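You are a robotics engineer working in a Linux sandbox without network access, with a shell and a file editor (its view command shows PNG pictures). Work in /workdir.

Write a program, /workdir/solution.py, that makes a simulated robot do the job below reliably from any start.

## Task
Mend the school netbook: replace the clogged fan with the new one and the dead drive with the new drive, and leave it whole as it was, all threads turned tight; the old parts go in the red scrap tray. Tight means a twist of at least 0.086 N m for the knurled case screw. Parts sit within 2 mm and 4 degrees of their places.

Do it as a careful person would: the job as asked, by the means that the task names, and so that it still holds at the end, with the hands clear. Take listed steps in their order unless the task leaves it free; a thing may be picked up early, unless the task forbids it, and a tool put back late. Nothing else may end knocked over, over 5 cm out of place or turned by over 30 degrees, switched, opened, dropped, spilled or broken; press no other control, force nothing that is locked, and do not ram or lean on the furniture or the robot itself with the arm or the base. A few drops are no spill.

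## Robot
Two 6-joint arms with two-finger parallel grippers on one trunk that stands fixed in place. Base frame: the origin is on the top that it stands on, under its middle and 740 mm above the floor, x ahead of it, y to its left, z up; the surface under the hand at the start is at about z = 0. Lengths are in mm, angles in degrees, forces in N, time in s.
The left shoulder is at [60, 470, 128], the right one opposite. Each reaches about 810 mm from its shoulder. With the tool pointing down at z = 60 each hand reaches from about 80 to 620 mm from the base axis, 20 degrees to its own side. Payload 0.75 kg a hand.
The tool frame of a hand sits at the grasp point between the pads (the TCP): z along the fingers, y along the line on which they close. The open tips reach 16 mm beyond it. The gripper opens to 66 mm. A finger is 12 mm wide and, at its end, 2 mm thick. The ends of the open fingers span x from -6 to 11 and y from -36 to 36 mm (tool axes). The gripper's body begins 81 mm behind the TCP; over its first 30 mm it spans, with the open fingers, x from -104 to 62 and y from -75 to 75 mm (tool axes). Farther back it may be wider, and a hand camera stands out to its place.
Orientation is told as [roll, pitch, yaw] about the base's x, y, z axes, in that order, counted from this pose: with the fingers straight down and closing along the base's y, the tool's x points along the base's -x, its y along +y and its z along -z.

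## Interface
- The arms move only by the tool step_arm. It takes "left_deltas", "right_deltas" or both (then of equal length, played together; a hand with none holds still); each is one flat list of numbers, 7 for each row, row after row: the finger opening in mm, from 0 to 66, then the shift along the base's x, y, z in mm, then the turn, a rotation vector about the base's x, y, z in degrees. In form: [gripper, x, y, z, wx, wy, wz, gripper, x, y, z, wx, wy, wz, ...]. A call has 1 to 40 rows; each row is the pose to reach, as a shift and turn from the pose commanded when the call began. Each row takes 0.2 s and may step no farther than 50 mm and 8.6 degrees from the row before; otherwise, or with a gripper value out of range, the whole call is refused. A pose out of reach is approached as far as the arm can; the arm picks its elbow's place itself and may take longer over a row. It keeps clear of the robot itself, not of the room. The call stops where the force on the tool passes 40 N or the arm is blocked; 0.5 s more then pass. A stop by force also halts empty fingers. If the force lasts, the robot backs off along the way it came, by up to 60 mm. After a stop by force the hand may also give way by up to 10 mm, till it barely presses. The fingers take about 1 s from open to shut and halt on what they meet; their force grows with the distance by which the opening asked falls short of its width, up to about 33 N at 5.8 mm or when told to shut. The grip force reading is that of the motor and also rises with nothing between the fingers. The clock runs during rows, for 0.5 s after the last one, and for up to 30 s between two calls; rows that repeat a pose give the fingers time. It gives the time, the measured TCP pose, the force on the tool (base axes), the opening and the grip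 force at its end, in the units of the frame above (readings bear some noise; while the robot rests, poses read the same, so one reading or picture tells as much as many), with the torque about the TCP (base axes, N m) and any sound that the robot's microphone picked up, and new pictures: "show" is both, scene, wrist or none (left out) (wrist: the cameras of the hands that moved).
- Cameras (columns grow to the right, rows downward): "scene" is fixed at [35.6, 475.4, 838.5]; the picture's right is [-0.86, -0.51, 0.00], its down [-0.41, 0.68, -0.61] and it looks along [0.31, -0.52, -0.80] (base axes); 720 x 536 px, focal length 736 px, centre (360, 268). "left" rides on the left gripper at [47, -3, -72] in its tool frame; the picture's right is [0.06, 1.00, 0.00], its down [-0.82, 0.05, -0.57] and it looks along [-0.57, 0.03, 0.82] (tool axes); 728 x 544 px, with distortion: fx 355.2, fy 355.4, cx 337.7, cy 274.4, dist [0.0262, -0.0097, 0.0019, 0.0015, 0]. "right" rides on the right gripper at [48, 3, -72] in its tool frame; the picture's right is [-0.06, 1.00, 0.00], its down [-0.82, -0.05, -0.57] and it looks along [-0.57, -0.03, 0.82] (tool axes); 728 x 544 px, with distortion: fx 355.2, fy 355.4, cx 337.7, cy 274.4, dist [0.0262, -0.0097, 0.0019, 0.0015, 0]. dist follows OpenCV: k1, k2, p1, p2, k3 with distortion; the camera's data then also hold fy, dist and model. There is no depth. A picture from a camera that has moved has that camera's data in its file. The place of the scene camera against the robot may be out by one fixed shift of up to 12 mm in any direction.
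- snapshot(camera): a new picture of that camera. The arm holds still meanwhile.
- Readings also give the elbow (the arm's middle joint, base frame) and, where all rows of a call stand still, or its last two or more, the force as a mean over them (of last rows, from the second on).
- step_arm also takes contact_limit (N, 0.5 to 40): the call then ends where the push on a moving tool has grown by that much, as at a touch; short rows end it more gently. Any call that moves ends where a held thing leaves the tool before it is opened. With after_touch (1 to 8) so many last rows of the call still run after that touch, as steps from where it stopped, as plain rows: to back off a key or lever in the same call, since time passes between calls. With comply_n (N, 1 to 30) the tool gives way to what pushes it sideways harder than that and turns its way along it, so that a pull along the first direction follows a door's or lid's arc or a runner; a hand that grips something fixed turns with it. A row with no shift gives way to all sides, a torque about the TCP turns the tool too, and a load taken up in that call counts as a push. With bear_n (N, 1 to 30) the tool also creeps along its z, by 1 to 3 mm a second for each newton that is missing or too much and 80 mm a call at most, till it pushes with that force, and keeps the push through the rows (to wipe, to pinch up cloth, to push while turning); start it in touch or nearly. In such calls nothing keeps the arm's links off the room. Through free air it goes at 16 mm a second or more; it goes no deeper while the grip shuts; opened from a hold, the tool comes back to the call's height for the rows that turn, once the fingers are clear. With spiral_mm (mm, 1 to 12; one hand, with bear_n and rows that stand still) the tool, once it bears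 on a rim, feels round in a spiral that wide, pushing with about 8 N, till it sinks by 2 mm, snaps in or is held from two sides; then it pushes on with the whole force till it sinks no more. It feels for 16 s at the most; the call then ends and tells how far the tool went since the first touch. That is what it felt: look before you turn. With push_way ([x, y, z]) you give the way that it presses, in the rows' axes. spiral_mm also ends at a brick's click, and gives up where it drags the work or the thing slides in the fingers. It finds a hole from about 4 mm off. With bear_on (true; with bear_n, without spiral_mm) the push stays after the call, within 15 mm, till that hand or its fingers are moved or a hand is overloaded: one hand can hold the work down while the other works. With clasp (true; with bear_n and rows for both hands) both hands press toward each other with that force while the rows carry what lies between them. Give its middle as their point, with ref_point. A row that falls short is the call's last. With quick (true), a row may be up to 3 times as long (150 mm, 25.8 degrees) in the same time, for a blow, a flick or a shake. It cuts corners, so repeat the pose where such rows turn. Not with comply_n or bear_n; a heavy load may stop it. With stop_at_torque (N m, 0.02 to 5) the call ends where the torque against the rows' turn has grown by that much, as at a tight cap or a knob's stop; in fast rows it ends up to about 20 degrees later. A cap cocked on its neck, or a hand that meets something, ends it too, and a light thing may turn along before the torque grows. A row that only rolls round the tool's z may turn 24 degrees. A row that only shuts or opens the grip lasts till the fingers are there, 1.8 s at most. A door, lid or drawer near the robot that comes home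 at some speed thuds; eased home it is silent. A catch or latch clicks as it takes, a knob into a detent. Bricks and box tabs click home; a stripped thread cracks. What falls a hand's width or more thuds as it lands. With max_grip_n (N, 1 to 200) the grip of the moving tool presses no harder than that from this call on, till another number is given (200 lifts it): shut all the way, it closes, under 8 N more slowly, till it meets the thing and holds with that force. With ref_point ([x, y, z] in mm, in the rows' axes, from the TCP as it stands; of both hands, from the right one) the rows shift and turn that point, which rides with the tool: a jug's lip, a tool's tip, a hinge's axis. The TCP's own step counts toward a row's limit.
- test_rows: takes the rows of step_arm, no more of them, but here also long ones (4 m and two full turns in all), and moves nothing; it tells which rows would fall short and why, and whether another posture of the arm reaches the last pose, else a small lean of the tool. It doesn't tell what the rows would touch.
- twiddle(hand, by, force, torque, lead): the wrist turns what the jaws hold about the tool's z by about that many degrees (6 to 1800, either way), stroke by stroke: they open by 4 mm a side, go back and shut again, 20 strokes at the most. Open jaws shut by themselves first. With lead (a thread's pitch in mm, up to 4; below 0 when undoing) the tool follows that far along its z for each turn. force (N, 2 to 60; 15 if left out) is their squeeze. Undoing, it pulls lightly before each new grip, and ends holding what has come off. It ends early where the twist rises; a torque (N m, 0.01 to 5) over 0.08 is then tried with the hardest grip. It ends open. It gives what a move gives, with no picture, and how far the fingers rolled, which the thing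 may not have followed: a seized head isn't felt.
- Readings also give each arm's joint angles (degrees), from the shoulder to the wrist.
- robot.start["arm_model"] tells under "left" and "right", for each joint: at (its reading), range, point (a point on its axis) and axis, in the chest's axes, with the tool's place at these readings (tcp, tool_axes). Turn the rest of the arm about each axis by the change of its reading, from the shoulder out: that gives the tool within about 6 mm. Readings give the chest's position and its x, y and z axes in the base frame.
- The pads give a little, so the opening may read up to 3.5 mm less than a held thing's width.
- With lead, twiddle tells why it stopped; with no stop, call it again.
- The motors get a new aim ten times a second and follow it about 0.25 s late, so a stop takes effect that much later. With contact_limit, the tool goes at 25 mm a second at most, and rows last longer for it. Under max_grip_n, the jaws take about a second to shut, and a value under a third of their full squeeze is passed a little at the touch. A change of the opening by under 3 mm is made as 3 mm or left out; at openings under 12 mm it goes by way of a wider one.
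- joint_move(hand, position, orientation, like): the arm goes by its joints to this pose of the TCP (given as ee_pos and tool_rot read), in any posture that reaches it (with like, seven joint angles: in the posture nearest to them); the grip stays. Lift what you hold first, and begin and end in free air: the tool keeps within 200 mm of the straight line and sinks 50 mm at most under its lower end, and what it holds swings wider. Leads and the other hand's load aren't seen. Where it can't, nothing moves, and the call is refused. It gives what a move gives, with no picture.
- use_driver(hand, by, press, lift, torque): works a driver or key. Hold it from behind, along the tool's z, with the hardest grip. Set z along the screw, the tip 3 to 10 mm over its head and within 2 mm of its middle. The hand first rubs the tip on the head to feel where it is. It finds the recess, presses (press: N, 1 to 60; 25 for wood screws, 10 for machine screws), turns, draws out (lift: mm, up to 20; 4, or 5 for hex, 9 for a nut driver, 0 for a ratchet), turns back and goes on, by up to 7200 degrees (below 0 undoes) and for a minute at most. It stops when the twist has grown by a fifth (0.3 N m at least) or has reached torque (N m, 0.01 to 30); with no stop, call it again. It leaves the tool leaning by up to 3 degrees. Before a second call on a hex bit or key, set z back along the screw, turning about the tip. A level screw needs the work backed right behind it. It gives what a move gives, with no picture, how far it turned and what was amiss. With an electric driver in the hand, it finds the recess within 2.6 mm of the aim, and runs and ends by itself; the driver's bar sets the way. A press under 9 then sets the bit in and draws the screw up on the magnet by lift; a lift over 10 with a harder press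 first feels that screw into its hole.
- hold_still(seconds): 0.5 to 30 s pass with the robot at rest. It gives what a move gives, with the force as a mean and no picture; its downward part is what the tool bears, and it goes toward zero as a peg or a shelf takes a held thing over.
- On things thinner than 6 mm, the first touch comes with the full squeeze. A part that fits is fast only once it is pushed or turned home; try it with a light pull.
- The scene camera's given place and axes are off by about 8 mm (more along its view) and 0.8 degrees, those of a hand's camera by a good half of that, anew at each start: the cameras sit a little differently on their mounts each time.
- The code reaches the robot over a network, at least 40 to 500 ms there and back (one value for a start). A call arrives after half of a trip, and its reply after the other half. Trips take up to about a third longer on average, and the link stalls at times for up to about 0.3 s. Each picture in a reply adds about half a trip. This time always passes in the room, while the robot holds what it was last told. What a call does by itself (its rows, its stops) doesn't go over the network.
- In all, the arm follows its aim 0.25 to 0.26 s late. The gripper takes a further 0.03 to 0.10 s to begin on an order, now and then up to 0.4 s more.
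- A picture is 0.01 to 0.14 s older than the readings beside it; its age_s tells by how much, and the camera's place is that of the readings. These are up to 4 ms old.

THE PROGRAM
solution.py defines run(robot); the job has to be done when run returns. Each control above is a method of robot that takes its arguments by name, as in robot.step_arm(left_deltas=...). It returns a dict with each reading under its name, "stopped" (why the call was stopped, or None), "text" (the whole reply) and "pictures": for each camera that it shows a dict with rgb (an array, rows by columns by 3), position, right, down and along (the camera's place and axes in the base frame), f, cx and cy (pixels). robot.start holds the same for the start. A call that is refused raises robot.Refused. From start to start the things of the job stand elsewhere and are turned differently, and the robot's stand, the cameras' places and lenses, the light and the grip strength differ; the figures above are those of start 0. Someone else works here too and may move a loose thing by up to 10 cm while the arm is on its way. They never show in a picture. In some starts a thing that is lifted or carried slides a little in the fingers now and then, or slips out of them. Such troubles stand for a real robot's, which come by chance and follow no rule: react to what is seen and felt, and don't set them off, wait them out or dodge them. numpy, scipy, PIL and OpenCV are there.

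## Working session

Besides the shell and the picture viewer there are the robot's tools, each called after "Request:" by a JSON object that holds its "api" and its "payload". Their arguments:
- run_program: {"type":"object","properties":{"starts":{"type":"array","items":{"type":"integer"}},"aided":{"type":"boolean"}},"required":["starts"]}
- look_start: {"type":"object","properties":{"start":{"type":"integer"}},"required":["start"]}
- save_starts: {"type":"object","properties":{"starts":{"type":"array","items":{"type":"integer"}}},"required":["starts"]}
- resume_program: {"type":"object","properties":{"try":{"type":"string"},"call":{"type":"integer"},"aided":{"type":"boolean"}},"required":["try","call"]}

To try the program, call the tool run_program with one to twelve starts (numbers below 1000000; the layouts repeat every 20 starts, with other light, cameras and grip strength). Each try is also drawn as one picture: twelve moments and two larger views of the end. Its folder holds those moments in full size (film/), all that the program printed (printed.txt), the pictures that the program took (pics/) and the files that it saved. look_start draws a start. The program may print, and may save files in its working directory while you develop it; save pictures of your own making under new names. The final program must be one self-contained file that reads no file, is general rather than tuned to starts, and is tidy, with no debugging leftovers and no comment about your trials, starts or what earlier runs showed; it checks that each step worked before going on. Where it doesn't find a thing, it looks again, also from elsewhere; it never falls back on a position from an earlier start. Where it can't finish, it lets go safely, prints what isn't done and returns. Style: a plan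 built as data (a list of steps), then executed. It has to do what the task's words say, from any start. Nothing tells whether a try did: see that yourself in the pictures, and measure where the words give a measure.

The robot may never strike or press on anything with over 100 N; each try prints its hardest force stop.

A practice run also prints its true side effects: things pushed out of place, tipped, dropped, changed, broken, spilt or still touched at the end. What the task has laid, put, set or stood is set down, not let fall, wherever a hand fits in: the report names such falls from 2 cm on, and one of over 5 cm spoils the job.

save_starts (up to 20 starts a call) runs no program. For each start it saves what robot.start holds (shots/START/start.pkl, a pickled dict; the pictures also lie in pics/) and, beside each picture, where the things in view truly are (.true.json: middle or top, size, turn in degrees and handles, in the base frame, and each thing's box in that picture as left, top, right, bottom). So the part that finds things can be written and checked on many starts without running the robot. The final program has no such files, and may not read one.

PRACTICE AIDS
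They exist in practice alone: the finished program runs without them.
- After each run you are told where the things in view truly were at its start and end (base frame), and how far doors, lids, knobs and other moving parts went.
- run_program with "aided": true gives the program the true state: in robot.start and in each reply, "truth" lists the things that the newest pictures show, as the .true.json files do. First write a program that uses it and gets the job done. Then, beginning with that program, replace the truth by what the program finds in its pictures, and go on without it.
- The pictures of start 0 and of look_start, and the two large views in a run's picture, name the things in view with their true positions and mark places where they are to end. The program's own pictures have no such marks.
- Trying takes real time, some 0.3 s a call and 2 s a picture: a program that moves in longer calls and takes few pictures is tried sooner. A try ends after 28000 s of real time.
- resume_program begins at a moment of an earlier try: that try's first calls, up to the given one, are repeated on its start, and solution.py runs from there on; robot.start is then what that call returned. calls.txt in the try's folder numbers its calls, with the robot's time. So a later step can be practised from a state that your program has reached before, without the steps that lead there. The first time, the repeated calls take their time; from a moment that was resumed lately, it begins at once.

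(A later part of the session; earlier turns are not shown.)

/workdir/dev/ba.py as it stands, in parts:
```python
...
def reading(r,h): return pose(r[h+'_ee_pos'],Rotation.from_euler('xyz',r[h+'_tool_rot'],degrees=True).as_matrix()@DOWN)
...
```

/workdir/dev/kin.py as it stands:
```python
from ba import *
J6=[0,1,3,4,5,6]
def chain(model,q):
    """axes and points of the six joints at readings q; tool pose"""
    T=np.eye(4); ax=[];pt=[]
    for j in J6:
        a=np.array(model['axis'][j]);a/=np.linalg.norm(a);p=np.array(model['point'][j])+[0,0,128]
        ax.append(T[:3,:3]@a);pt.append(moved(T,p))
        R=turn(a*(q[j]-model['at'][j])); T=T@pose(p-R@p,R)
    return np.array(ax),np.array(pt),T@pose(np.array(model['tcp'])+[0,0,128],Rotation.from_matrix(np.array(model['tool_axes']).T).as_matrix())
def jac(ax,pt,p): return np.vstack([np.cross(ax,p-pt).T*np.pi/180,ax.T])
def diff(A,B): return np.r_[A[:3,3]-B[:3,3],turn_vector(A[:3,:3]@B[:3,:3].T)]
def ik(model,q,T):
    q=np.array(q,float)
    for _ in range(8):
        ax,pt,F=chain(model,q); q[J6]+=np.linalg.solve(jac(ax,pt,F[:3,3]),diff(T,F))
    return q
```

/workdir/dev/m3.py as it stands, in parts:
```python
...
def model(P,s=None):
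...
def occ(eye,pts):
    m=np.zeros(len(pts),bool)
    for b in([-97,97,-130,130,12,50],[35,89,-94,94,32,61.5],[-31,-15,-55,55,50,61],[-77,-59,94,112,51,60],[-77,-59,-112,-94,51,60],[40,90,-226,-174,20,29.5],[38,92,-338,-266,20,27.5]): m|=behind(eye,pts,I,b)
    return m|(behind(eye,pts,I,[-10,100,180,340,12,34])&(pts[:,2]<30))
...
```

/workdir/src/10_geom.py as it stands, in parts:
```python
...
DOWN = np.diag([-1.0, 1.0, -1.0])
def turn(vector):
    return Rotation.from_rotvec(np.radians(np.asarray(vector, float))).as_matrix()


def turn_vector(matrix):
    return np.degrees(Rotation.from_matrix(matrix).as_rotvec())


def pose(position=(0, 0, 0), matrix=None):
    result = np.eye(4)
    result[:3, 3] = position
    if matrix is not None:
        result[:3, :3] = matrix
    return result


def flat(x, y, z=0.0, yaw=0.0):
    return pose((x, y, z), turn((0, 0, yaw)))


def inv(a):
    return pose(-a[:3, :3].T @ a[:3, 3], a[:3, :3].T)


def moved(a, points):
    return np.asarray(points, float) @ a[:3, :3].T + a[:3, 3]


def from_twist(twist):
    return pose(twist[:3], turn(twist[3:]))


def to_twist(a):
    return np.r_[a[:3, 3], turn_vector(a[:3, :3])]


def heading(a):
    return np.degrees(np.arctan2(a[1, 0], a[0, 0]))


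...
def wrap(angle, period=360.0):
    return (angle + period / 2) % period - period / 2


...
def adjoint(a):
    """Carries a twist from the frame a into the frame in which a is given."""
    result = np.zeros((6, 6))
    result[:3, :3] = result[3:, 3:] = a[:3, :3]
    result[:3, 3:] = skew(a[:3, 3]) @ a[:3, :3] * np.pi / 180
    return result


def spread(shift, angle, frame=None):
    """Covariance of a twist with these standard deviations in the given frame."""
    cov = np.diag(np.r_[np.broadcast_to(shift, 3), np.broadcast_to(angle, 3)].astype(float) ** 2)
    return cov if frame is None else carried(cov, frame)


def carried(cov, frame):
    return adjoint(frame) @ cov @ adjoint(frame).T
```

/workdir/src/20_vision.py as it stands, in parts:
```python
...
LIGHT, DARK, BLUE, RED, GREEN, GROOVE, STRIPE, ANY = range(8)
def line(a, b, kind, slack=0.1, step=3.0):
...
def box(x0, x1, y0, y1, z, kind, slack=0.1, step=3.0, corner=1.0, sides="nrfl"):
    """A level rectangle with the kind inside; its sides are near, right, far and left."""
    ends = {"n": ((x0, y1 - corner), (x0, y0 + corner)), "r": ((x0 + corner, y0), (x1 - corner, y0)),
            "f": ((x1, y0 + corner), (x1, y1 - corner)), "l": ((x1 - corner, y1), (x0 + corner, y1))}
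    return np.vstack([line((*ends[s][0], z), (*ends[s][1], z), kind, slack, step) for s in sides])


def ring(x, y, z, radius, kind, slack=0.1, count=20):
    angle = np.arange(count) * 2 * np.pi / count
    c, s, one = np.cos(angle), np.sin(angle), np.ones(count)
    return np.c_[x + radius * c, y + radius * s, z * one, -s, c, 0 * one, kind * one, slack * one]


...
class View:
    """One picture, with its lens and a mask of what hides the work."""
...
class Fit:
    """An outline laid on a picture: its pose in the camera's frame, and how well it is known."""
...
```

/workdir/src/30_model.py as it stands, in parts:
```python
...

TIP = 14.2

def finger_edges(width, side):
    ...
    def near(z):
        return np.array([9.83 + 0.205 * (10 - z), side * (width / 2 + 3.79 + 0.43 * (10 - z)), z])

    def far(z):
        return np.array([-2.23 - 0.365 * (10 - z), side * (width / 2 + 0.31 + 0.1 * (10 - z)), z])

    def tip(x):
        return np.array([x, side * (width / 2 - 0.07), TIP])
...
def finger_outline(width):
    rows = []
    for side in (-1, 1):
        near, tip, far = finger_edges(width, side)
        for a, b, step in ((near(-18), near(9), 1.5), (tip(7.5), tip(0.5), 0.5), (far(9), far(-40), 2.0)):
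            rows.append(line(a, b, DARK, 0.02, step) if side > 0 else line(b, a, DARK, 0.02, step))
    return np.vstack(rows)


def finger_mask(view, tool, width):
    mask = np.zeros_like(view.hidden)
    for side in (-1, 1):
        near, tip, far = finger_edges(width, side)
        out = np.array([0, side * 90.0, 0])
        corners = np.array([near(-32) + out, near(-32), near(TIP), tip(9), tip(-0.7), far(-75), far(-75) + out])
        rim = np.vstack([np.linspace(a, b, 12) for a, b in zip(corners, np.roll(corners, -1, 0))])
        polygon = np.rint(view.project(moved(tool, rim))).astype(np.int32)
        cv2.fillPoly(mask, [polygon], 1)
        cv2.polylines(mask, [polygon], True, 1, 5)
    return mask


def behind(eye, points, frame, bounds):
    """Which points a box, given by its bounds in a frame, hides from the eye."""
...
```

```bash
cd /workdir; cat > dev/k3.py <<'EOF'
from kin import *
for st,h in((3,'right'),(8,'right'),(1,'left')):
    L=pickle.load(open(f'runs/003_start{st}/log.pkl','rb')); m=L[0][2]['arm_model'][h]
    C=reading(L[0][2],h); rows=[]
    for nm,kw,r in L[1:]:
        if nm=='step_arm' and h+'_deltas' in kw:
            d=np.array(kw[h+'_deltas'][-6:]); C=pose(C[:3,3]+d[:3],turn(d[3:])@C[:3,:3])
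            q=np.array(r[h+'_joint angles']);T=reading(r,h); qr=ik(m,q,T); qc=ik(m,q,C); ax,pt,_=chain(m,q); J=jac(ax,pt,T[:3,3])
            tau=J[:3].T@np.array(r[h+'_ft_force'])*180/np.pi/1000+J[3:].T@np.array(r[h+'_torque'])
            rows.append((qr[J6],qc[J6],tau,len(kw[h+'_deltas'])//7,diff(C,T)))
    print(st,h); R=rows[-41:-1]
    qr=np.array([r[0] for r in R]);qc=np.array([r[1] for r in R]);tau=np.array([r[2] for r in R]);e=qc-qr
    print('e range',e.min(0),e.max(0)); print('tau range',tau.min(0),tau.max(0))
    print('k Nm/deg',np.array([np.polyfit(e[:,j],tau[:,j],1)[0] for j in range(6)]),'resid',np.array([np.std(tau[:,j]-np.polyval(np.polyfit(e[:,j],tau[:,j],1),e[:,j])) for j in range(6)]))
    if st==3:
        for i in range(1,22): print(R[i][3],'dc',qc[i]-qc[i-1],'dq',qr[i]-qr[i-1],'e',e[i])
EOF
python3 dev/k3.py
```

```text
3 right
e range [-0.67 -0.67 -1.35 -0.07 -0.43 -1.02] [0.33 1.   0.33 0.8  0.54 0.29]
tau range [-0.65 -0.55 -3.24 -0.33 -2.23 -0.12] [0.58 2.06 3.47 0.25 1.97 0.16]
k Nm/deg [-0.71  0.47 -4.65 -0.    2.79 -0.2 ] resid [0.22 0.7  0.88 0.15 1.24 0.05]
1 dc [ 0.19 -0.21  0.32  0.28 -0.11 -0.46] dq [-0.   -0.02  0.05  0.38 -0.03 -0.12] e [ 0.13  0.07 -0.15  0.4  -0.01 -0.68]
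1 dc [ 0.24 -0.53  0.45 -0.21 -0.61 -0.11] dq [ 0.34  0.03  0.19 -0.12 -0.42 -0.42] e [ 0.02 -0.49  0.1   0.3  -0.2  -0.37]
1 dc [ 0.67 -0.32  0.18  0.52  0.75  3.21] dq [ 0.58 -0.13  0.09  0.27  0.44  2.59] e [ 0.11 -0.67  0.2   0.55  0.1   0.26]
1 dc [-0.08 -0.04  0.21 -0.27 -0.27 -1.22] dq [ 0.15 -0.08  0.07 -0.06  0.09 -0.13] e [-0.12 -0.63  0.33  0.34 -0.26 -0.83]
1 dc [-0.32 -0.91  0.66  0.77 -0.44 -1.84] dq [-0.03 -1.07  0.94  0.4  -0.68 -1.65] e [-0.41 -0.46  0.05  0.71 -0.02 -1.02]
1 dc [-0.09  0.27 -0.09 -0.1  -0.27 -0.48] dq [ 0.   -0.01  0.02  0.03  0.14 -0.51] e [-0.51 -0.18 -0.05  0.59 -0.43 -0.99]
1 dc [-0.13  2.32 -1.54  0.52 -0.32 -0.75] dq [-0.31  1.3  -0.48  0.85 -0.75 -1.18] e [-0.33  0.84 -1.11  0.26 -0.   -0.56]
1 dc [-0.1  -0.75  0.65 -0.12 -0.28 -0.4 ] dq [-0.06  0.06 -0.06 -0.06 -0.27 -0.34] e [-0.37  0.03 -0.4   0.2  -0.02 -0.62]
1 dc [ 1.76  0.15 -0.14 -2.01  0.24  3.96] dq [ 1.25 -0.16  0.2  -1.93  0.2   3.27] e [ 0.13  0.35 -0.73  0.12  0.02  0.07]
1 dc [ 0.56 -1.6   1.75 -1.31 -1.89 -0.71] dq [ 0.63 -0.82  1.04 -1.42 -1.87  0.02] e [ 0.06 -0.43 -0.03  0.23  0.   -0.66]
1 dc [ 0.25  0.8  -0.43 -0.4  -0.59 -0.69] dq [ 0.37 -0.11  0.11 -0.5  -0.57 -0.55] e [-0.06  0.47 -0.56  0.33 -0.01 -0.79]
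1 dc [-0.88  0.03 -0.38  1.18  0.8  -0.9 ] dq [-0.32 -0.01 -0.06  0.81  0.75 -0.9 ] e [-0.62  0.51 -0.89  0.7   0.04 -0.79]
1 dc [-0.78  1.36 -0.86  1.44  0.9  -2.27] dq [-0.73  0.87 -0.4   1.34  0.68 -2.28] e [-0.67  1.   -1.35  0.8   0.26 -0.79]
3 dc [ 0.05 -0.21 -0.09 -0.56  0.08  0.03] dq [-0.21  0.24 -0.35  0.15  0.09 -0.16] e [-0.41  0.55 -1.09  0.09  0.25 -0.59]
1 dc [-0.35 -0.53  0.26  0.34  0.29  0.32] dq [-0.27  0.03 -0.08 -0.01  0.41 -0.07] e [-0.49 -0.01 -0.75  0.44  0.13 -0.21]
3 dc [-0.   -0.11 -0.06  0.14  0.13  0.04] dq [ 0.02 -0.05  0.   -0.06  0.13  0.14] e [-0.51 -0.07 -0.81  0.64  0.13 -0.31]
3 dc [-0.28  0.87 -1.24 -0.16  1.36 -0.86] dq [-0.51  0.06 -1.04  0.34  1.22 -0.63] e [-0.28  0.75 -1.01  0.14  0.28 -0.54]
1 dc [ 0.23 -0.43  0.35 -0.4  -0.06  0.86] dq [-0.02 -0.01  0.06 -0.48  0.24  0.03] e [-0.04  0.33 -0.72  0.21 -0.02  0.29]
3 dc [-0.2   0.24  0.42  0.43 -1.56  0.46] dq [ 0.02  0.04 -0.06  0.37 -1.69  0.81] e [-0.26  0.52 -0.23  0.27  0.1  -0.05]
1 dc [-0.49 -0.21 -0.33  1.08  0.46  0.19] dq [-0.2   0.06 -0.09  0.8   0.68  0.05] e [-0.55  0.25 -0.48  0.55 -0.12  0.09]
3 dc [ 0.14 -0.19  0.12 -0.69  0.55  0.46] dq [-0.32 -0.   -0.   -0.56  0.24  0.65] e [-0.09  0.06 -0.36  0.42  0.18 -0.1 ]
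8 right
e range [ -34.68  -11.26   26.64   12.65  -30.5  -166.02] [ -16.73   -4.57   40.71   22.88  -11.2  -156.98]
tau range [-0.65 -0.88 -3.48 -0.29 -2.36 -0.12] [0.5  1.85 3.34 0.25 2.2  0.17]
k Nm/deg [-0.01  0.05 -0.01 -0.   -0.05 -0.02] resid [0.26 0.7  2.29 0.13 1.41 0.08]
1 left
e range [ -3446.54  -2185.48  -2950.56 -17568.74  -2580.36  -1742.87] [  551.29  1563.25  5070.17  5214.31  1332.49 12644.42]
tau range [-0.62 -1.06 -3.22 -0.44 -2.08 -0.12] [0.48 1.46 3.57 0.41 2.01 0.14]
k Nm/deg [ 0. -0.  0. -0.  0.  0.] resid [0.28 0.7  2.25 0.15 1.24 0.08]
```

```bash
cd /workdir
python3 - <<'EOF'
import re
s=open('/workdir/src/30_model.py').read()
s=s.replace("TIP = 14.2","TIP = 15.2")
s=s.replace("9.83 + 0.205 * (10 - z), side * (width / 2 + 3.79 + 0.43 * (10 - z))","9.26 + 0.208 * (11 - z), side * (width / 2 + 3.79 + 0.43 * (11 - z))")
s=s.replace("-2.23 - 0.365 * (10 - z), side * (width / 2 + 0.31 + 0.1 * (10 - z))","-2.8 - 0.362 * (11 - z), side * (width / 2 + 0.31 + 0.1 * (11 - z))")
s=s.replace("(near(-18), near(9), 1.5), (tip(7.5), tip(0.5), 0.5), (far(9), far(-40), 2.0)","(near(-17), near(10), 1.5), (tip(7), tip(0), 0.5), (far(10), far(-40), 2.0)")
s=s.replace("near(-32) + out, near(-32), near(TIP), tip(9), tip(-0.7)","near(-31) + out, near(-31), near(TIP), tip(8.4), tip(-1.3)")
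open('/workdir/src/30_model.py','w').write(s)
EOF
cat > src/40_arm.py <<'EOF'


# ---------------------------------------------------------------- the arms

JOINTS = [0, 1, 3, 4, 5, 6]
STICTION = np.array([0.3, 0.68, 0.6, 0.22, 0.12, 0.48])
OPEN = 66.0


class Trouble(Exception):
    """A step did not work out."""


def difference(a, b):
    """Shift and turn that take pose b to pose a."""
    return np.r_[a[:3, 3] - b[:3, 3], turn_vector(a[:3, :3] @ b[:3, :3].T)]


def shifted(a, x=0.0, y=0.0, z=0.0):
    return pose((x, y, z)) @ a


class Arm:
    """The joint chain as it is told, and its true form as the hand's pictures reveal it.

    The true form has a small twist at the base and at each link, and one more at the tool that
    holds only near the last picture. A Kalman filter keeps these twists.
    """

    def __init__(self, model, chest):
        frames = [chest @ pose(model["point"][0])]
        for j in JOINTS:
            z = np.array(model["axis"][j]) / np.linalg.norm(model["axis"][j])
            x = np.cross(z, np.eye(3)[np.argmin(np.abs(z))])
            x /= np.linalg.norm(x)
            frames.append(chest @ pose(model["point"][j], np.c_[x, np.cross(z, x), z]))
        tool = chest @ pose(model["tcp"], Rotation.from_matrix(np.array(model["tool_axes"]).T).as_matrix())
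        self.links = [frames[0]] + [inv(a) @ b for a, b in zip(frames, frames[1:] + [tool])]
        self.zero = np.array(model["at"])[JOINTS]
        self.limits = np.array(model["range"])[JOINTS]
        self.base = np.eye(4)
        self.twists = np.zeros((8, 6))
        sigma = np.tile([0.35, 0.35, 0.35, 0.07, 0.07, 0.07], (8, 1))
        sigma[0] = [12, 12, 3, 0.5, 0.5, 1.5]
        sigma[1:7, 5] = [0.4, 0.4, 0.4, 3, 3, 3]
        self.local = sigma[7] ** 2
        self.cov = np.diag(sigma.ravel() ** 2)
        self.bends = [np.eye(4)] * 8

    def chain(self, angles, true):
        """The frames of the base, the six joints and the tool."""
        frames, at = [], self.base if true else np.eye(4)
        for k, link in enumerate(self.links):
            at = at @ link
            if 1 <= k <= 6:
                angle = np.radians(angles[k - 1] - self.zero[k - 1])
                c, s = np.cos(angle), np.sin(angle)
                at = at @ np.array([[c, -s, 0, 0], [s, c, 0, 0], [0, 0, 1, 0], [0, 0, 0, 1]])
            if true:
                at = at @ self.bends[k]
            frames.append(at)
        return frames

    def tool(self, angles, true=True):
        return self.chain(angles, true)[-1]

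    def solve(self, goal, angles, true=True):
        """Joint angles near the given ones for this pose, or None."""
        angles = np.array(angles, float)
        for _ in range(40):
            frames = np.array(self.chain(angles, true))
            error = difference(goal, frames[-1])
            if np.abs(error).max() < 0.005:
                return angles
            axes, levers = frames[1:7, :3, 2], frames[-1, :3, 3] - frames[1:7, :3, 3]
            jacobian = np.vstack([np.cross(axes, levers).T * np.pi / 180, axes.T])
            step = np.linalg.lstsq(jacobian, error, rcond=1e-4)[0]
            angles += step * min(1, 20 / np.abs(step).max())
        return None

    def ease(self, goal):
        """Degrees by which this pose keeps off the joints' limits and a stretched elbow."""
        shoulder = self.base @ self.links[0]
        start = self.tool(self.zero)
        way = [p[:2, 3] - shoulder[:2, 3] for p in (start, goal)]
        swing = wrap(np.degrees(np.arctan2(way[1][1], way[1][0]) - np.arctan2(way[0][1], way[0][0])))
        guess = self.zero.copy()
        guess[0] += swing * np.sign(self.chain(self.zero, True)[1][2, 2])
        guess[2] = 90
        roll = wrap(heading(goal) - heading(start)) - swing
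        guess[5] += roll * np.sign(self.chain(self.zero, True)[6][2, 2])
        angles = self.solve(goal, guess)
        if angles is None:
            return -90.0
        return min((angles - self.limits[:, 0]).min(), (self.limits[:, 1] - angles).min(), (angles[2] - 30) / 2)

    def sensitivity(self, angles):
        frames = self.chain(angles, True)
        return np.hstack([adjoint(inv(frames[-1]) @ frame) for frame in frames])

    def doubt(self, angles):
        """Covariance of the tool's pose, in the tool's frame."""
        jacobian = self.sensitivity(angles)
        return jacobian @ self.cov @ jacobian.T

    def learn(self, angles, seen, information):
        """Takes in a sighting of the tool's pose, whose information matrix is in the tool's frame."""
        before = self.twists.ravel().copy()
        for _ in range(3):
            jacobian = self.sensitivity(angles)
            miss = to_twist(inv(self.tool(angles)) @ seen) + jacobian @ (self.twists.ravel() - before)
            gain = self.cov @ jacobian.T @ np.linalg.solve(
                np.eye(6) + information @ jacobian @ self.cov @ jacobian.T, information)
            self.twists = (before + gain @ miss).reshape(8, 6)
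            self.bends = [from_twist(twist) for twist in self.twists]
        self.cov = self.cov - gain @ jacobian @ self.cov
        self.cov = (self.cov + self.cov.T) / 2

    def fade(self, keep):
        self.twists[7] *= keep
        self.bends[7] = from_twist(self.twists[7])
        self.cov[42:] *= keep
        self.cov[:, 42:] *= keep
        self.cov[42:, 42:] += np.diag(self.local) * (1 - keep ** 2)


class Hand:
    """Moves one hand through true poses in the netbook's frame, making up for the joints' stiction."""

    def __init__(self, robot, name):
        self.robot, self.name = robot, name
        self.side = 1 if name == "left" else -1
        start = robot.start
        self.arm = Arm(start["arm_model"][name], pose(start["chest position"], np.array(start["chest axes"]).T))
        self.angles = self.arm.zero
        self.lead = np.zeros(6)
        self.grip = OPEN
        self.held = None
        self.read(start)
        self.mount = inv(self.arm.tool(self.angles, False)) @ View(start["pictures"][name]).told

    @property
    def at(self):
        return self.arm.tool(self.angles)

    def read(self, reply):
        name = self.name
        self.reply = reply
        told = pose(reply[name + "_ee_pos"],
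                    Rotation.from_euler("xyz", reply[name + "_tool_rot"], degrees=True).as_matrix() @ DOWN)
        coarse = np.array(reply[name + "_joint angles"])[JOINTS]
        fine = self.arm.solve(told, coarse, False)
        angles = coarse if fine is None else fine
        self.arm.fade(0.85 * np.exp(-np.abs(angles - self.angles).max() / 10))
        self.angles = angles
        self.width = reply[name + "_width"]
        self.force = np.array(reply[name + "_ft_force"])

    def call(self, control, **arguments):
        try:
            self.read(getattr(self.robot, control)(**arguments))
        except self.robot.Refused as refusal:
            raise Trouble(f"the {self.name} hand's {control} was refused: {refusal}") from refusal
        return self.reply

    def play(self, stations, leads, **options):
        """One call through these joint angles, each commanded ahead by its lead."""
        begin = self.angles + self.lead
        origin = self.arm.tool(begin, False)
        rows = [[self.grip, *difference(self.arm.tool(angles + lead, False), origin)]
                for angles, lead in zip(stations, leads)]
        before = self.angles
        reply = self.call("step_arm", **{self.name + "_deltas": np.ravel(rows).round(3).tolist()}, **options)
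        if reply["stopped"] or "bear_n" in options:
            self.lead = np.zeros(6)
        else:
            lag = stations[-1] + leads[-1] - self.angles
            went = (np.abs(self.angles - before) > 0.3) & (np.abs(leads[-1]) > 0.8 * STICTION)
            self.lead = np.where(went, (np.clip(lag, -2 * STICTION, 2 * STICTION) + leads[-1]) / 2, lag)
        return reply

    def move(self, *goals, pace=30.0, rest=1, **options):
        """Straight lines through these poses; pace is in mm a row. Tells why it was stopped, if it was."""
        stations, leads, at, angles, lead = [], [], self.at, self.angles, self.lead
        for goal in goals:
            way = difference(goal, at)
            count = int(np.ceil(max(np.linalg.norm(way[:3]) / pace, np.linalg.norm(way[3:]) / 6, 0.01)))
            for share in np.arange(1, count + 1) / count:
                station = self.arm.solve(pose(at[:3, 3] + share * way[:3], turn(share * way[3:]) @ at[:3, :3]), angles)
                if station is None:
                    raise Trouble(f"the {self.name} hand can't reach {goal[:3, 3].round()}")
                step = station - angles
                lead = lead + (np.sign(step) * STICTION - lead) * np.clip(np.abs(step) / 0.12, 0, 1) ** 2
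                angles = station
                stations.append(station)
                leads.append(lead)
            at = goal
        stations, leads = stations + stations[-1:] * rest, leads + leads[-1:] * rest
        while len(stations) > 40:
            if self.play(stations[:30], leads[:30])["stopped"]:
                return self.reply["stopped"]
            stations, leads = stations[30:], leads[30:]
        return self.play(stations, leads, **options)["stopped"]

    def fingers(self, opening, rows=4, **options):
        self.grip = float(opening)
        self.call("step_arm", **{self.name + "_deltas": [self.grip, 0, 0, 0, 0, 0, 0] * rows}, **options)

    def miss(self, goal, point=(0, 0, TIP)):
        """How far a point of the tool, and its axes, are from where they would be at the goal."""
        at = self.at
        return moved(goal, point) - moved(at, point), np.linalg.norm(difference(goal, at)[3:])

    def settle(self, goal, within=0.6, angle=0.5, tries=6):
        """Corrects until the readings put the fingertips at the goal."""
        for _ in range(tries):
            shift, twist = self.miss(goal)
            if np.linalg.norm(shift * [1, 1, 0.6]) < within and twist < angle:
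                return True
            if self.move(goal, pace=10):
                return False
        return False
EOF
cat > dev/x0.py <<'EOF'


import pickle, time
np.set_printoptions(precision=2,suppress=True,linewidth=170)
class Rec:
    def __init__(s,r): s.r=r; s.start=r.start; s.Refused=r.Refused; s.log=[('start',{},r.start)]
    def __getattr__(s,n):
        def f(**kw):
            rep=getattr(s.r,n)(**kw); s.log.append((n,kw,rep)); return rep
        return f
I4=np.eye(4)
BOARD=np.vstack([box(-154.5,144.2,-379.2,379.2,12,BLUE,.6,12),box(-147,137,-372,372,12,STRIPE,.1,10,10),
   *[ring(-90,y,22.1,r,k,.1,16) for y in(190.1,245.1) for r,k in((8.73,LIGHT),(3.72,DARK))],line((-109,42,21.7),(-109,-42,21.7),LIGHT,.3,5)])
COVER=np.vstack([box(-88.05,41.25,-118.05,118.05,50,GROOVE,.2,4,3,'nrl'),*[line((-62.5,24+4*k,50),(-43.5,24+4*k,50),GROOVE,.15,6) for k in range(13)]])
RIM=box(-88.3,41.5,-118.3,118.3,50,ANY,.6,4,3,'nrl')
BATT=box(42.9,82.15,-84.67,84.67,62.57,DARK,.2,4)
def oriented(p,yaw=0,lean=0):
    return pose(p,turn((lean,0,0))@turn((0,0,yaw))@DOWN)
def tipat(p,yaw=0,lean=0,x=3.5):
    return oriented(p,yaw,lean)@pose((-x,0,-TIP))
class X:
    def __init__(s,robot):
        s.robot=Rec(robot); s.H={n:Hand(s.robot,n) for n in('left','right')}; s.shots=[]
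        N=[t for t in robot.start['truth'] if t['name']=='school netbook'][0]['centre']; s.N=np.array([N[0],N[1],0])
        s.model=[BOARD,COVER,BATT]; s.occ=[[-97,97,-130,130,12,49.5],[35,89,-94,94,32,61.5]]; s.extra=[]
        for n,h in s.H.items():
            h.arm.base=inv(flat(*N[:2])); v=View(robot.start['pictures'][n])
            F=Fit(v,finger_outline(h.width),inv(h.mount),spread(4,.5,h.mount)); h.mount=inv(F.at); print('fingers',F.share)
            s.see(h,robot.start['pictures'][n])
    def see(s,h,pic,tag=''):
        v=View(pic); v.hidden=finger_mask(v,inv(h.mount),h.width)
        cam=h.at@h.mount; o=np.vstack(s.model); m=np.zeros(len(o),bool)
        for b in s.occ: m|=behind(cam[:3,3],o[:,:3],I4,b)
        if h.held is not None: m|=behind(cam[:3,3],o[:,:3],h.at@h.held[0],h.held[1])
        o=o[~m]; before=h.at
        F=Fit(v,o,inv(cam),carried(h.arm.doubt(h.angles)*2+spread(.3,.1),h.at))
        seen=inv(F.at)@inv(h.mount); A=adjoint(seen)
        if F.share>.5 and len(F.agreeing)>20: h.arm.learn(h.angles,seen,A.T@F.information@A)
        print(f'  see#{len(s.shots)} {tag} {h.name} share {F.share:.2f}/{F.shown} corr',difference(h.at,before),'tip',moved(h.at,[3.5,0,TIP]))
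        s.shots.append(dict(pic={k:x for k,x in pic.items()},cam=h.at@h.mount,h=h.name,tag=tag,tool=h.at,mount=h.mount,width=h.width,share=F.share))
    def look(s,h,tag=''):
        s.see(h,s.robot.snapshot(camera=h.name)['pictures'][h.name],tag)
    def info(s,h,tag='',things=()):
        r=h.reply; tr=[(t['name'][:9],(np.array(t['centre'])-s.N).tolist(),t['yaw'],t['tilt']) for t in r.get('truth',[]) if any(k in t['name'] for k in things)]
        print(f'[{len(s.robot.log)-1}] {tag} t={r["t"]} tip',moved(h.at,[3.5,0,TIP]),'F',h.force,'T',r[h.name+'_torque'],'w',h.width,r[h.name+'_gripper_force'],'stop',r['stopped'],{k:v for k,v in r.items() if not any(k.startswith(p) for p in('left','right','chest','truth','pictures','text','stopped')) and k!='t'} or '',*tr)
    def goto(s,h,goal,within=.6,look=True,tag=''):
        h.move(goal,rest=2); e=[h.miss(goal)]
        if look: s.look(h,tag)
        for k in range(8):
            e.append(h.miss(goal))
            if np.linalg.norm(e[-1][0])<within and e[-1][1]<.5: break
            h.move(goal,pace=10)
        print('  goto errs',' '.join(f'{np.linalg.norm(a):.1f}/{b:.1f}' for a,b in e))
    def save(s):
        pickle.dump(s.shots,open('shots.pkl','wb')); pickle.dump([(n,k,{a:b for a,b in r.items() if a!='pictures'}) for n,k,r in s.robot.log],open('log.pkl','wb'))
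EOF
cat > dev/x1.py <<'EOF'
def run(robot):
    x=X(robot); L,R=x.H['left'],x.H['right']
    try:
        L.move(oriented((-60,300,200)))
        x.goto(R,oriented((-40,-110,180),0)); x.goto(R,oriented((20,-100,150),-60,10))
        g=tipat((62,0,53.5),-90,12)
        x.goto(R,shifted(g,z=40)); x.goto(R,shifted(g,z=13),.4)
        R.move(g,pace=3); x.info(R,'down'); R.settle(g); x.look(R,'at battery')
        R.fingers(0); x.info(R,'shut',['battery'])
        R.held=(inv(R.at),[30,95,-100,100,30,64]); x.model=[BOARD,COVER]; x.occ=x.occ[:1]
        g=R.at
        for z in(2,4,7,10,14,18,24,32):
            R.move(shifted(g,z=z),pace=2); x.info(R,f'lift {z}',['battery'])
        x.look(R,'lifted')
        R.move(shifted(g,z=42)); 
        p=shifted(g,-152,-255,-20)
        x.goto(R,shifted(p,z=60)); x.goto(R,shifted(p,z=8))
        for z in(4,1,-1,-3,-5):
            R.move(shifted(p,z=z),pace=2); x.info(R,f'down {z}',['battery'])
        R.fingers(66); R.held=None; x.info(R,'open',['battery']); R.move(shifted(p,z=40)); x.look(R,'parked')
        x.goto(R,oriented((-90,-250,110),0)); x.goto(R,oriented((-40,-150,120),-40))
        x.goto(R,oriented((50,-70,130),0,10),2); x.goto(R,oriented((60,-40,125),-90,15),2);x.goto(R,oriented((60,-60,115),90,5),2)
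        R.move(oriented((-68,-103,130),0))
        g=tipat((-68,-103,52.5),0,0,0); R.fingers(36)
        x.goto(R,shifted(g,z=14),.4); x.goto(R,g,.4)
        for k in range(6):
            R.call('twiddle',hand='right',by=-360,lead=-0.7); x.info(R,'twiddle',['screw']); print(R.reply['text'].split('chest axes')[-1][-400:] if k==0 else '')
            x.look(R,'tw')
            if R.width<19: break
        R.lead=np.zeros(6)
        R.move(shifted(R.at,z=20),pace=3); x.info(R,'up',['screw']); x.look(R,'screw up'); x.robot.snapshot(camera='scene')
    finally:
        x.save()
EOF
cat > mk.sh <<'EOF'
#!/bin/bash
cd /workdir; cat src/10_geom.py src/20_vision.py src/30_model.py src/40_arm.py dev/x0.py $1 > solution.py; python3 -c "import ast;ast.parse(open('solution.py').read())"
EOF
chmod +x mk.sh; ./mk.sh dev/x1.py
```

```text
(no output)
```

Request:
{"api": "run_program", "payload": {"starts": [3], "aided": true}}

```text
start 3: the program crashed; ended at 158 s after 117 calls; force stops 0; side effects: nbk was pushed out of place; picture: runs/004_start3/film.png
truly, at the start (base frame, mm): new fan middle [410.0, -245.0, 25.0], turned -90.0 degrees; new drive middle [410.0, -350.0, 24.0], turned -90.0 degrees; service cover middle [321.0, -45.0, 54.0], turned -90.0 degrees; knurled case screw middle [277.0, 58.0, 52.0], turned -90.0 degrees; knurled case screw middle [277.0, -148.0, 52.0], turned -90.0 degrees; long-life battery middle [407.0, -45.0, 47.0], turned -90.0 degrees; clogged fan middle [320.0, 5.0, 41.0], turned -90.0 degrees; scrap tray top [390.0, 215.0, 16.0], turned -90.0 degrees; red scrap tray middle [390.0, 215.0, 23.0], turned -90.0 degrees; school netbook middle [345.0, -45.0, 33.0], turned -90.0 degrees; blue work board middle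 [340.0, -45.0, 11.0], turned -90.0 degrees; netbook leaflet middle [610.0, -70.0, 133.0], turned -90.0 degrees
truly, at the end (base frame, mm): new drive middle [410.0, -350.0, 24.0], turned -90.0 degrees; service cover middle [316.0, -117.0, 63.0], turned -102.0 degrees; knurled case screw middle [294.0, -7.0, 54.0], turned -102.0 degrees; knurled case screw middle [250.0, -208.0, 62.0], turned -102.0 degrees; long-life battery middle [400.0, -136.0, 67.0], turned -102.0 degrees; clogged fan middle [325.0, -68.0, 48.0], turned -103.0 degrees; scrap tray top [390.0, 215.0, 16.0], turned -90.0 degrees; school netbook middle [340.0, -123.0, 43.0], turned -102.0 degrees; blue work board middle [340.0, -45.0, 11.0], turned -90.0 degrees; netbook leaflet middle [610.0, -70.0, 133.0], turned -90.0 degrees; red scrap tray middle [390.0, 215.0, 23.0], turned -90.0 degrees
r [ 0.3  -0.09  0.07 -0.02 -0.04 -0.01] tip [ -92.7  -249.02   93.49]
  goto errs 1.9/1.7 1.9/1.7 1.0/0.3 0.7/0.3 1.1/0.6 4.1/0.9 2.2/0.4 1.9/0.6 3.3/0.7
  see#12  right share 0.68/93 corr [-0.08  0.04  0.11 -0.01  0.   -0.01] tip [ -41.21 -145.66  102.01]
  goto errs 3.9/0.7 3.8/0.7 2.2/0.7 2.3/0.7 2.4/0.9 3.7/0.6 3.2/0.7 2.5/0.6 0.7/0.8
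  see#13  right share 0.61/51 corr [-0.05  0.03 -0.02  0.03  0.   -0.03] tip [ 48.3 -68.7 111.6]
  goto errs 4.1/0.5 4.1/0.5 1.6/0.2
  see#14  right share 0.67/82 corr [ 0.12 -0.02  0.04 -0.   -0.01  0.01] tip [ 61.57 -31.9  106.46]
  goto errs 5.0/1.7 5.0/1.7 4.9/0.7 3.1/0.6 1.8/0.5
  see#15  right share 0.27/141 corr [ 0.  0.  0. -0.  0. -0.] tip [ 62.25 -39.06 107.55]
Traceback (most recent call last):
  File "solution.py", line 498, in call
    self.read(getattr(self.robot, control)(**arguments))
              ~~~~~~~~~~~~~~~~~~~~~~~~~~~~^^^^^^^^^^^^^
  File "solution.py", line 568, in f
    rep=getattr(s.r,n)(**kw); s.log.append((n,kw,rep)); return rep
Refused: row 1 steps farther than a row can; nothing moved

The above exception was the direct cause of the following exception:

Traceback (most recent call last):
  File "solution.py", line 636, in run
    x.goto(R,oriented((50,-70,130),0,10),2); x.goto(R,oriented((60,-40,125),-90,15),2);x.goto(R,oriented((60,-60,115),90,5),2)
                                                                                       ~~~~~~^^^^^^^^^^^^^^^^^^^^^^^^^^^^^^^^^
  File "solution.py", line 611, in goto
    h.move(goal,pace=10)
    ~~~~~~^^^^^^^^^^^^^^
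  File "solution.py", line 540, in move
    return self.play(stations, leads, **options)["stopped"]
           ~~~~~~~~~^^^^^^^^^^^^^^^^^^^^^^^^^^^^
  File "solution.py", line 510, in play
    reply = self.call("step_arm", **{self.name + "_deltas": np.ravel(rows).round(3).tolist()}, **options)
  File "solution.py", line 500, in call
    raise Trouble(f"the {self.name} hand's {control} was refused: {refusal}") from refusal
<run_path>.Trouble: the right hand's step_arm was refused: row 1 steps farther than a row can; nothing moved
```

```bash
cd /workdir; head -52 runs/004_start3/printed.txt | cut -c1-220
```

```text
fingers 0.8813559322033898
  see#0  left share 0.98/159 corr [ 4.96  7.56  1.32  2.74  0.53 -0.85] tip [ -5.58 153.63 216.04]
fingers 0.8559322033898306
  see#1  right share 0.99/145 corr [ 1.88  6.88 -1.04 -0.84 -4.42  5.78] tip [   0.57 -181.76  215.29]
  see#2  right share 0.93/187 corr [ 0.32  0.5  -0.27  0.07 -0.01 -0.04] tip [ -45.4  -110.23  160.32]
  goto errs 4.8/0.9 4.9/0.9 3.1/0.6 1.8/0.4 1.1/0.3 0.8/0.3 0.4/0.4
  see#3  right share 1.00/175 corr [ 0.21 -0.28 -0.03 -0.12 -0.11  0.04] tip [ 18.6  -94.66 135.36]
  goto errs 0.1/1.0 0.5/1.1 2.1/0.6 2.2/0.6 2.3/0.6 2.3/0.6 2.5/0.6 1.6/0.4 1.0/0.3
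  see#4  right share 0.99/157 corr [ 0.11 -0.09  0.29 -0.04 -0.07  0.06] tip [58.89  0.55 89.47]
  goto errs 5.4/0.7 5.1/0.7 2.2/0.4 3.7/0.5 2.0/0.5 1.6/0.5 1.3/0.3 1.3/0.3 1.3/0.3
  see#5  right share 0.94/126 corr [-0.68 -0.02 -0.56 -0.04 -0.03  0.02] tip [60.34 -1.48 60.46]
  goto errs 5.7/0.4 6.4/0.5 1.2/0.6 2.1/0.4 2.6/0.6 2.2/0.4 2.6/0.5 1.8/0.4 1.8/0.3
[39] down t=49.3 tip [63.02 -0.31 52.35] F [0.  1.3 3.4] T [-0.14, 0.01, 0.06] w 65.9 0.0 stop None 
  see#6 at battery right share 0.95/122 corr [ 0.   -0.21 -0.17 -0.06 -0.06  0.05] tip [62.18  1.65 54.42]
[47] shut t=58.6 tip [62.82  2.2  56.55] F [-9.3 -8.9 -0.3] T [0.25, -0.16, -0.08] w 53.7 32.7 stop None  ('long-life', [62.0, 0.0, 47.0], -90.0, 0)
[48] lift 2 t=59.8 tip [62.69  2.11 56.43] F [-3.5 -3.1 -3.2] T [0.23, -0.13, -0.14] w 53.7 33.0 stop None  ('long-life', [62.0, 0.0, 47.0], -90.0, 0)
[49] lift 4 t=61.4 tip [62.6   1.9  56.52] F [ 3.7  2.7 -2.4] T [0.11, 0.13, -0.04] w 53.7 33.1 stop None  ('long-life', [62.0, 0.0, 47.0], -90.0, 0)
[50] lift 7 t=63.1 tip [62.3   1.28 56.5 ] F [-0.3  0.4 -4.6] T [0.24, -0.16, -0.1] w 53.7 32.7 stop None  ('long-life', [62.0, -1.0, 47.0], -90.0, 0)
[51] lift 10 t=65.3 tip [61.62  1.25 60.44] F [ -6.5  -6.1 -12.4] T [0.28, -0.06, 0.02] w 53.7 32.7 stop None  ('long-life', [61.0, -1.0, 51.0], -90.0, 1)
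[52] lift 14 t=67.5 tip [61.51  1.23 62.58] F [ -5.4  -5.4 -12.2] T [0.27, -0.12, 0.02] w 53.7 32.9 stop None  ('long-life', [61.0, -1.0, 53.0], -90.0, 1)
[53] lift 18 t=69.7 tip [61.52  0.91 64.94] F [ -5.8  -4.1 -13.5] T [0.22, -0.11, -0.02] w 53.7 32.7 stop None  ('long-life', [61.0, -1.0, 55.0], -90.0, 1)
[54] lift 24 t=72.3 tip [60.68  1.   68.05] F [ -1.8  -0.7 -14.4] T [0.15, -0.31, -0.23] w 53.7 33.3 stop None  ('long-life', [60.0, -1.0, 58.0], -90.0, 1)
[55] lift 32 t=75.5 tip [60.68  0.46 73.64] F [  1.2   2.6 -13.6] T [-0.2, -0.08, -0.08] w 53.7 33.3 stop None  ('long-life', [61.0, -2.0, 63.0], -90.0, 1)
  see#7 lifted right share 0.80/44 corr [ 0.49  0.01  0.23 -0.02 -0.04  0.04] tip [61.18  0.46 73.87]
  see#8  right share 0.60/68 corr [ 0.11  0.16  0.15  0.05 -0.01  0.01] tip [ -11.22 -116.74   93.18]
  goto errs 156.7/0.9 156.9/0.9 4.8/0.6 1.4/0.3 1.2/0.3 2.3/0.6 0.7/0.6 2.0/0.7 2.0/0.3
  see#9  right share 1.00/15 corr [ 0.  0.  0. -0.  0. -0.] tip [ -91.25 -253.01   44.28]
  goto errs 2.1/0.3 2.1/0.3 1.9/0.2 1.8/0.4 3.8/0.6 2.0/0.3 1.5/0.3 1.4/0.5 1.9/0.4
[78] down 4 t=105.5 tip [ -89.77 -253.31   37.78] F [0.4 2.  4. ] T [-0.08, 0.07, -0.07] w 0.0 25.2 stop None  ('long-life', [55.0, -91.0, 67.0], -102.0, 2)
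[79] down 1 t=106.7 tip [ -90.13 -253.35   37.12] F [-2.   0.   2.4] T [-0.04, 0.0, -0.08] w 0.0 25.7 stop None  ('long-life', [55.0, -91.0, 67.0], -102.0, 2)
[80] down -1 t=107.9 tip [ -89.53 -253.22   35.56] F [0.5 0.4 3.4] T [-0.11, 0.06, -0.02] w 0.0 26.2 stop None  ('long-life', [55.0, -91.0, 67.0], -102.0, 2)
[81] down -3 t=109.3 tip [ -88.51 -251.76   32.86] F [2.  0.3 4.4] T [-0.04, 0.12, -0.08] w 0.0 25.9 stop None  ('long-life', [55.0, -91.0, 67.0], -102.0, 2)
[82] down -5 t=110.5 tip [ -89.09 -252.96   31.82] F [2.6 2.3 1.8] T [-0.1, 0.06, -0.04] w 0.0 25.6 stop None  ('long-life', [55.0, -91.0, 67.0], -102.0, 2)
[83] open t=112.8 tip [ -89.17 -253.67   31.44] F [1.1 0.6 1.5] T [0.01, 0.05, -0.01] w 65.9 0.0 stop None  ('long-life', [55.0, -91.0, 67.0], -102.0, 2)
  see#10 parked right share 1.00/56 corr [-0.14  0.41 -0.26  0.03  0.   -0.04] tip [ -86.56 -252.26   80.66]
  see#11  right share 0.73/90 corr [ 0.3  -0.09  0.07 -0.02 -0.04 -0.01] tip [ -92.7  -249.02   93.49]
  goto errs 1.9/1.7 1.9/1.7 1.0/0.3 0.7/0.3 1.1/0.6 4.1/0.9 2.2/0.4 1.9/0.6 3.3/0.7
  see#12  right share 0.68/93 corr [-0.08  0.04  0.11 -0.01  0.   -0.01] tip [ -41.21 -145.66  102.01]
  goto errs 3.9/0.7 3.8/0.7 2.2/0.7 2.3/0.7 2.4/0.9 3.7/0.6 3.2/0.7 2.5/0.6 0.7/0.8
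  see#13  right share 0.61/51 corr [-0.05  0.03 -0.02  0.03  0.   -0.03] tip [ 48.3 -68.7 111.6]
  goto errs 4.1/0.5 4.1/0.5 1.6/0.2
  see#14  right share 0.67/82 corr [ 0.12 -0.02  0.04 -0.   -0.01  0.01] tip [ 61.57 -31.9  106.46]
  goto errs 5.0/1.7 5.0/1.7 4.9/0.7 3.1/0.6 1.8/0.5
  see#15  right share 0.27/141 corr [ 0.  0.  0. -0.  0. -0.] tip [ 62.25 -39.06 107.55]
Traceback (most recent call last):
  File "solution.py", line 498, in call
    self.read(getattr(self.robot, control)(**arguments))
              ~~~~~~~~~~~~~~~~~~~~~~~~~~~~^^^^^^^^^^^^^
  File "solution.py", line 568, in f
    rep=getattr(s.r,n)(**kw); s.log.append((n,kw,rep)); return rep
```

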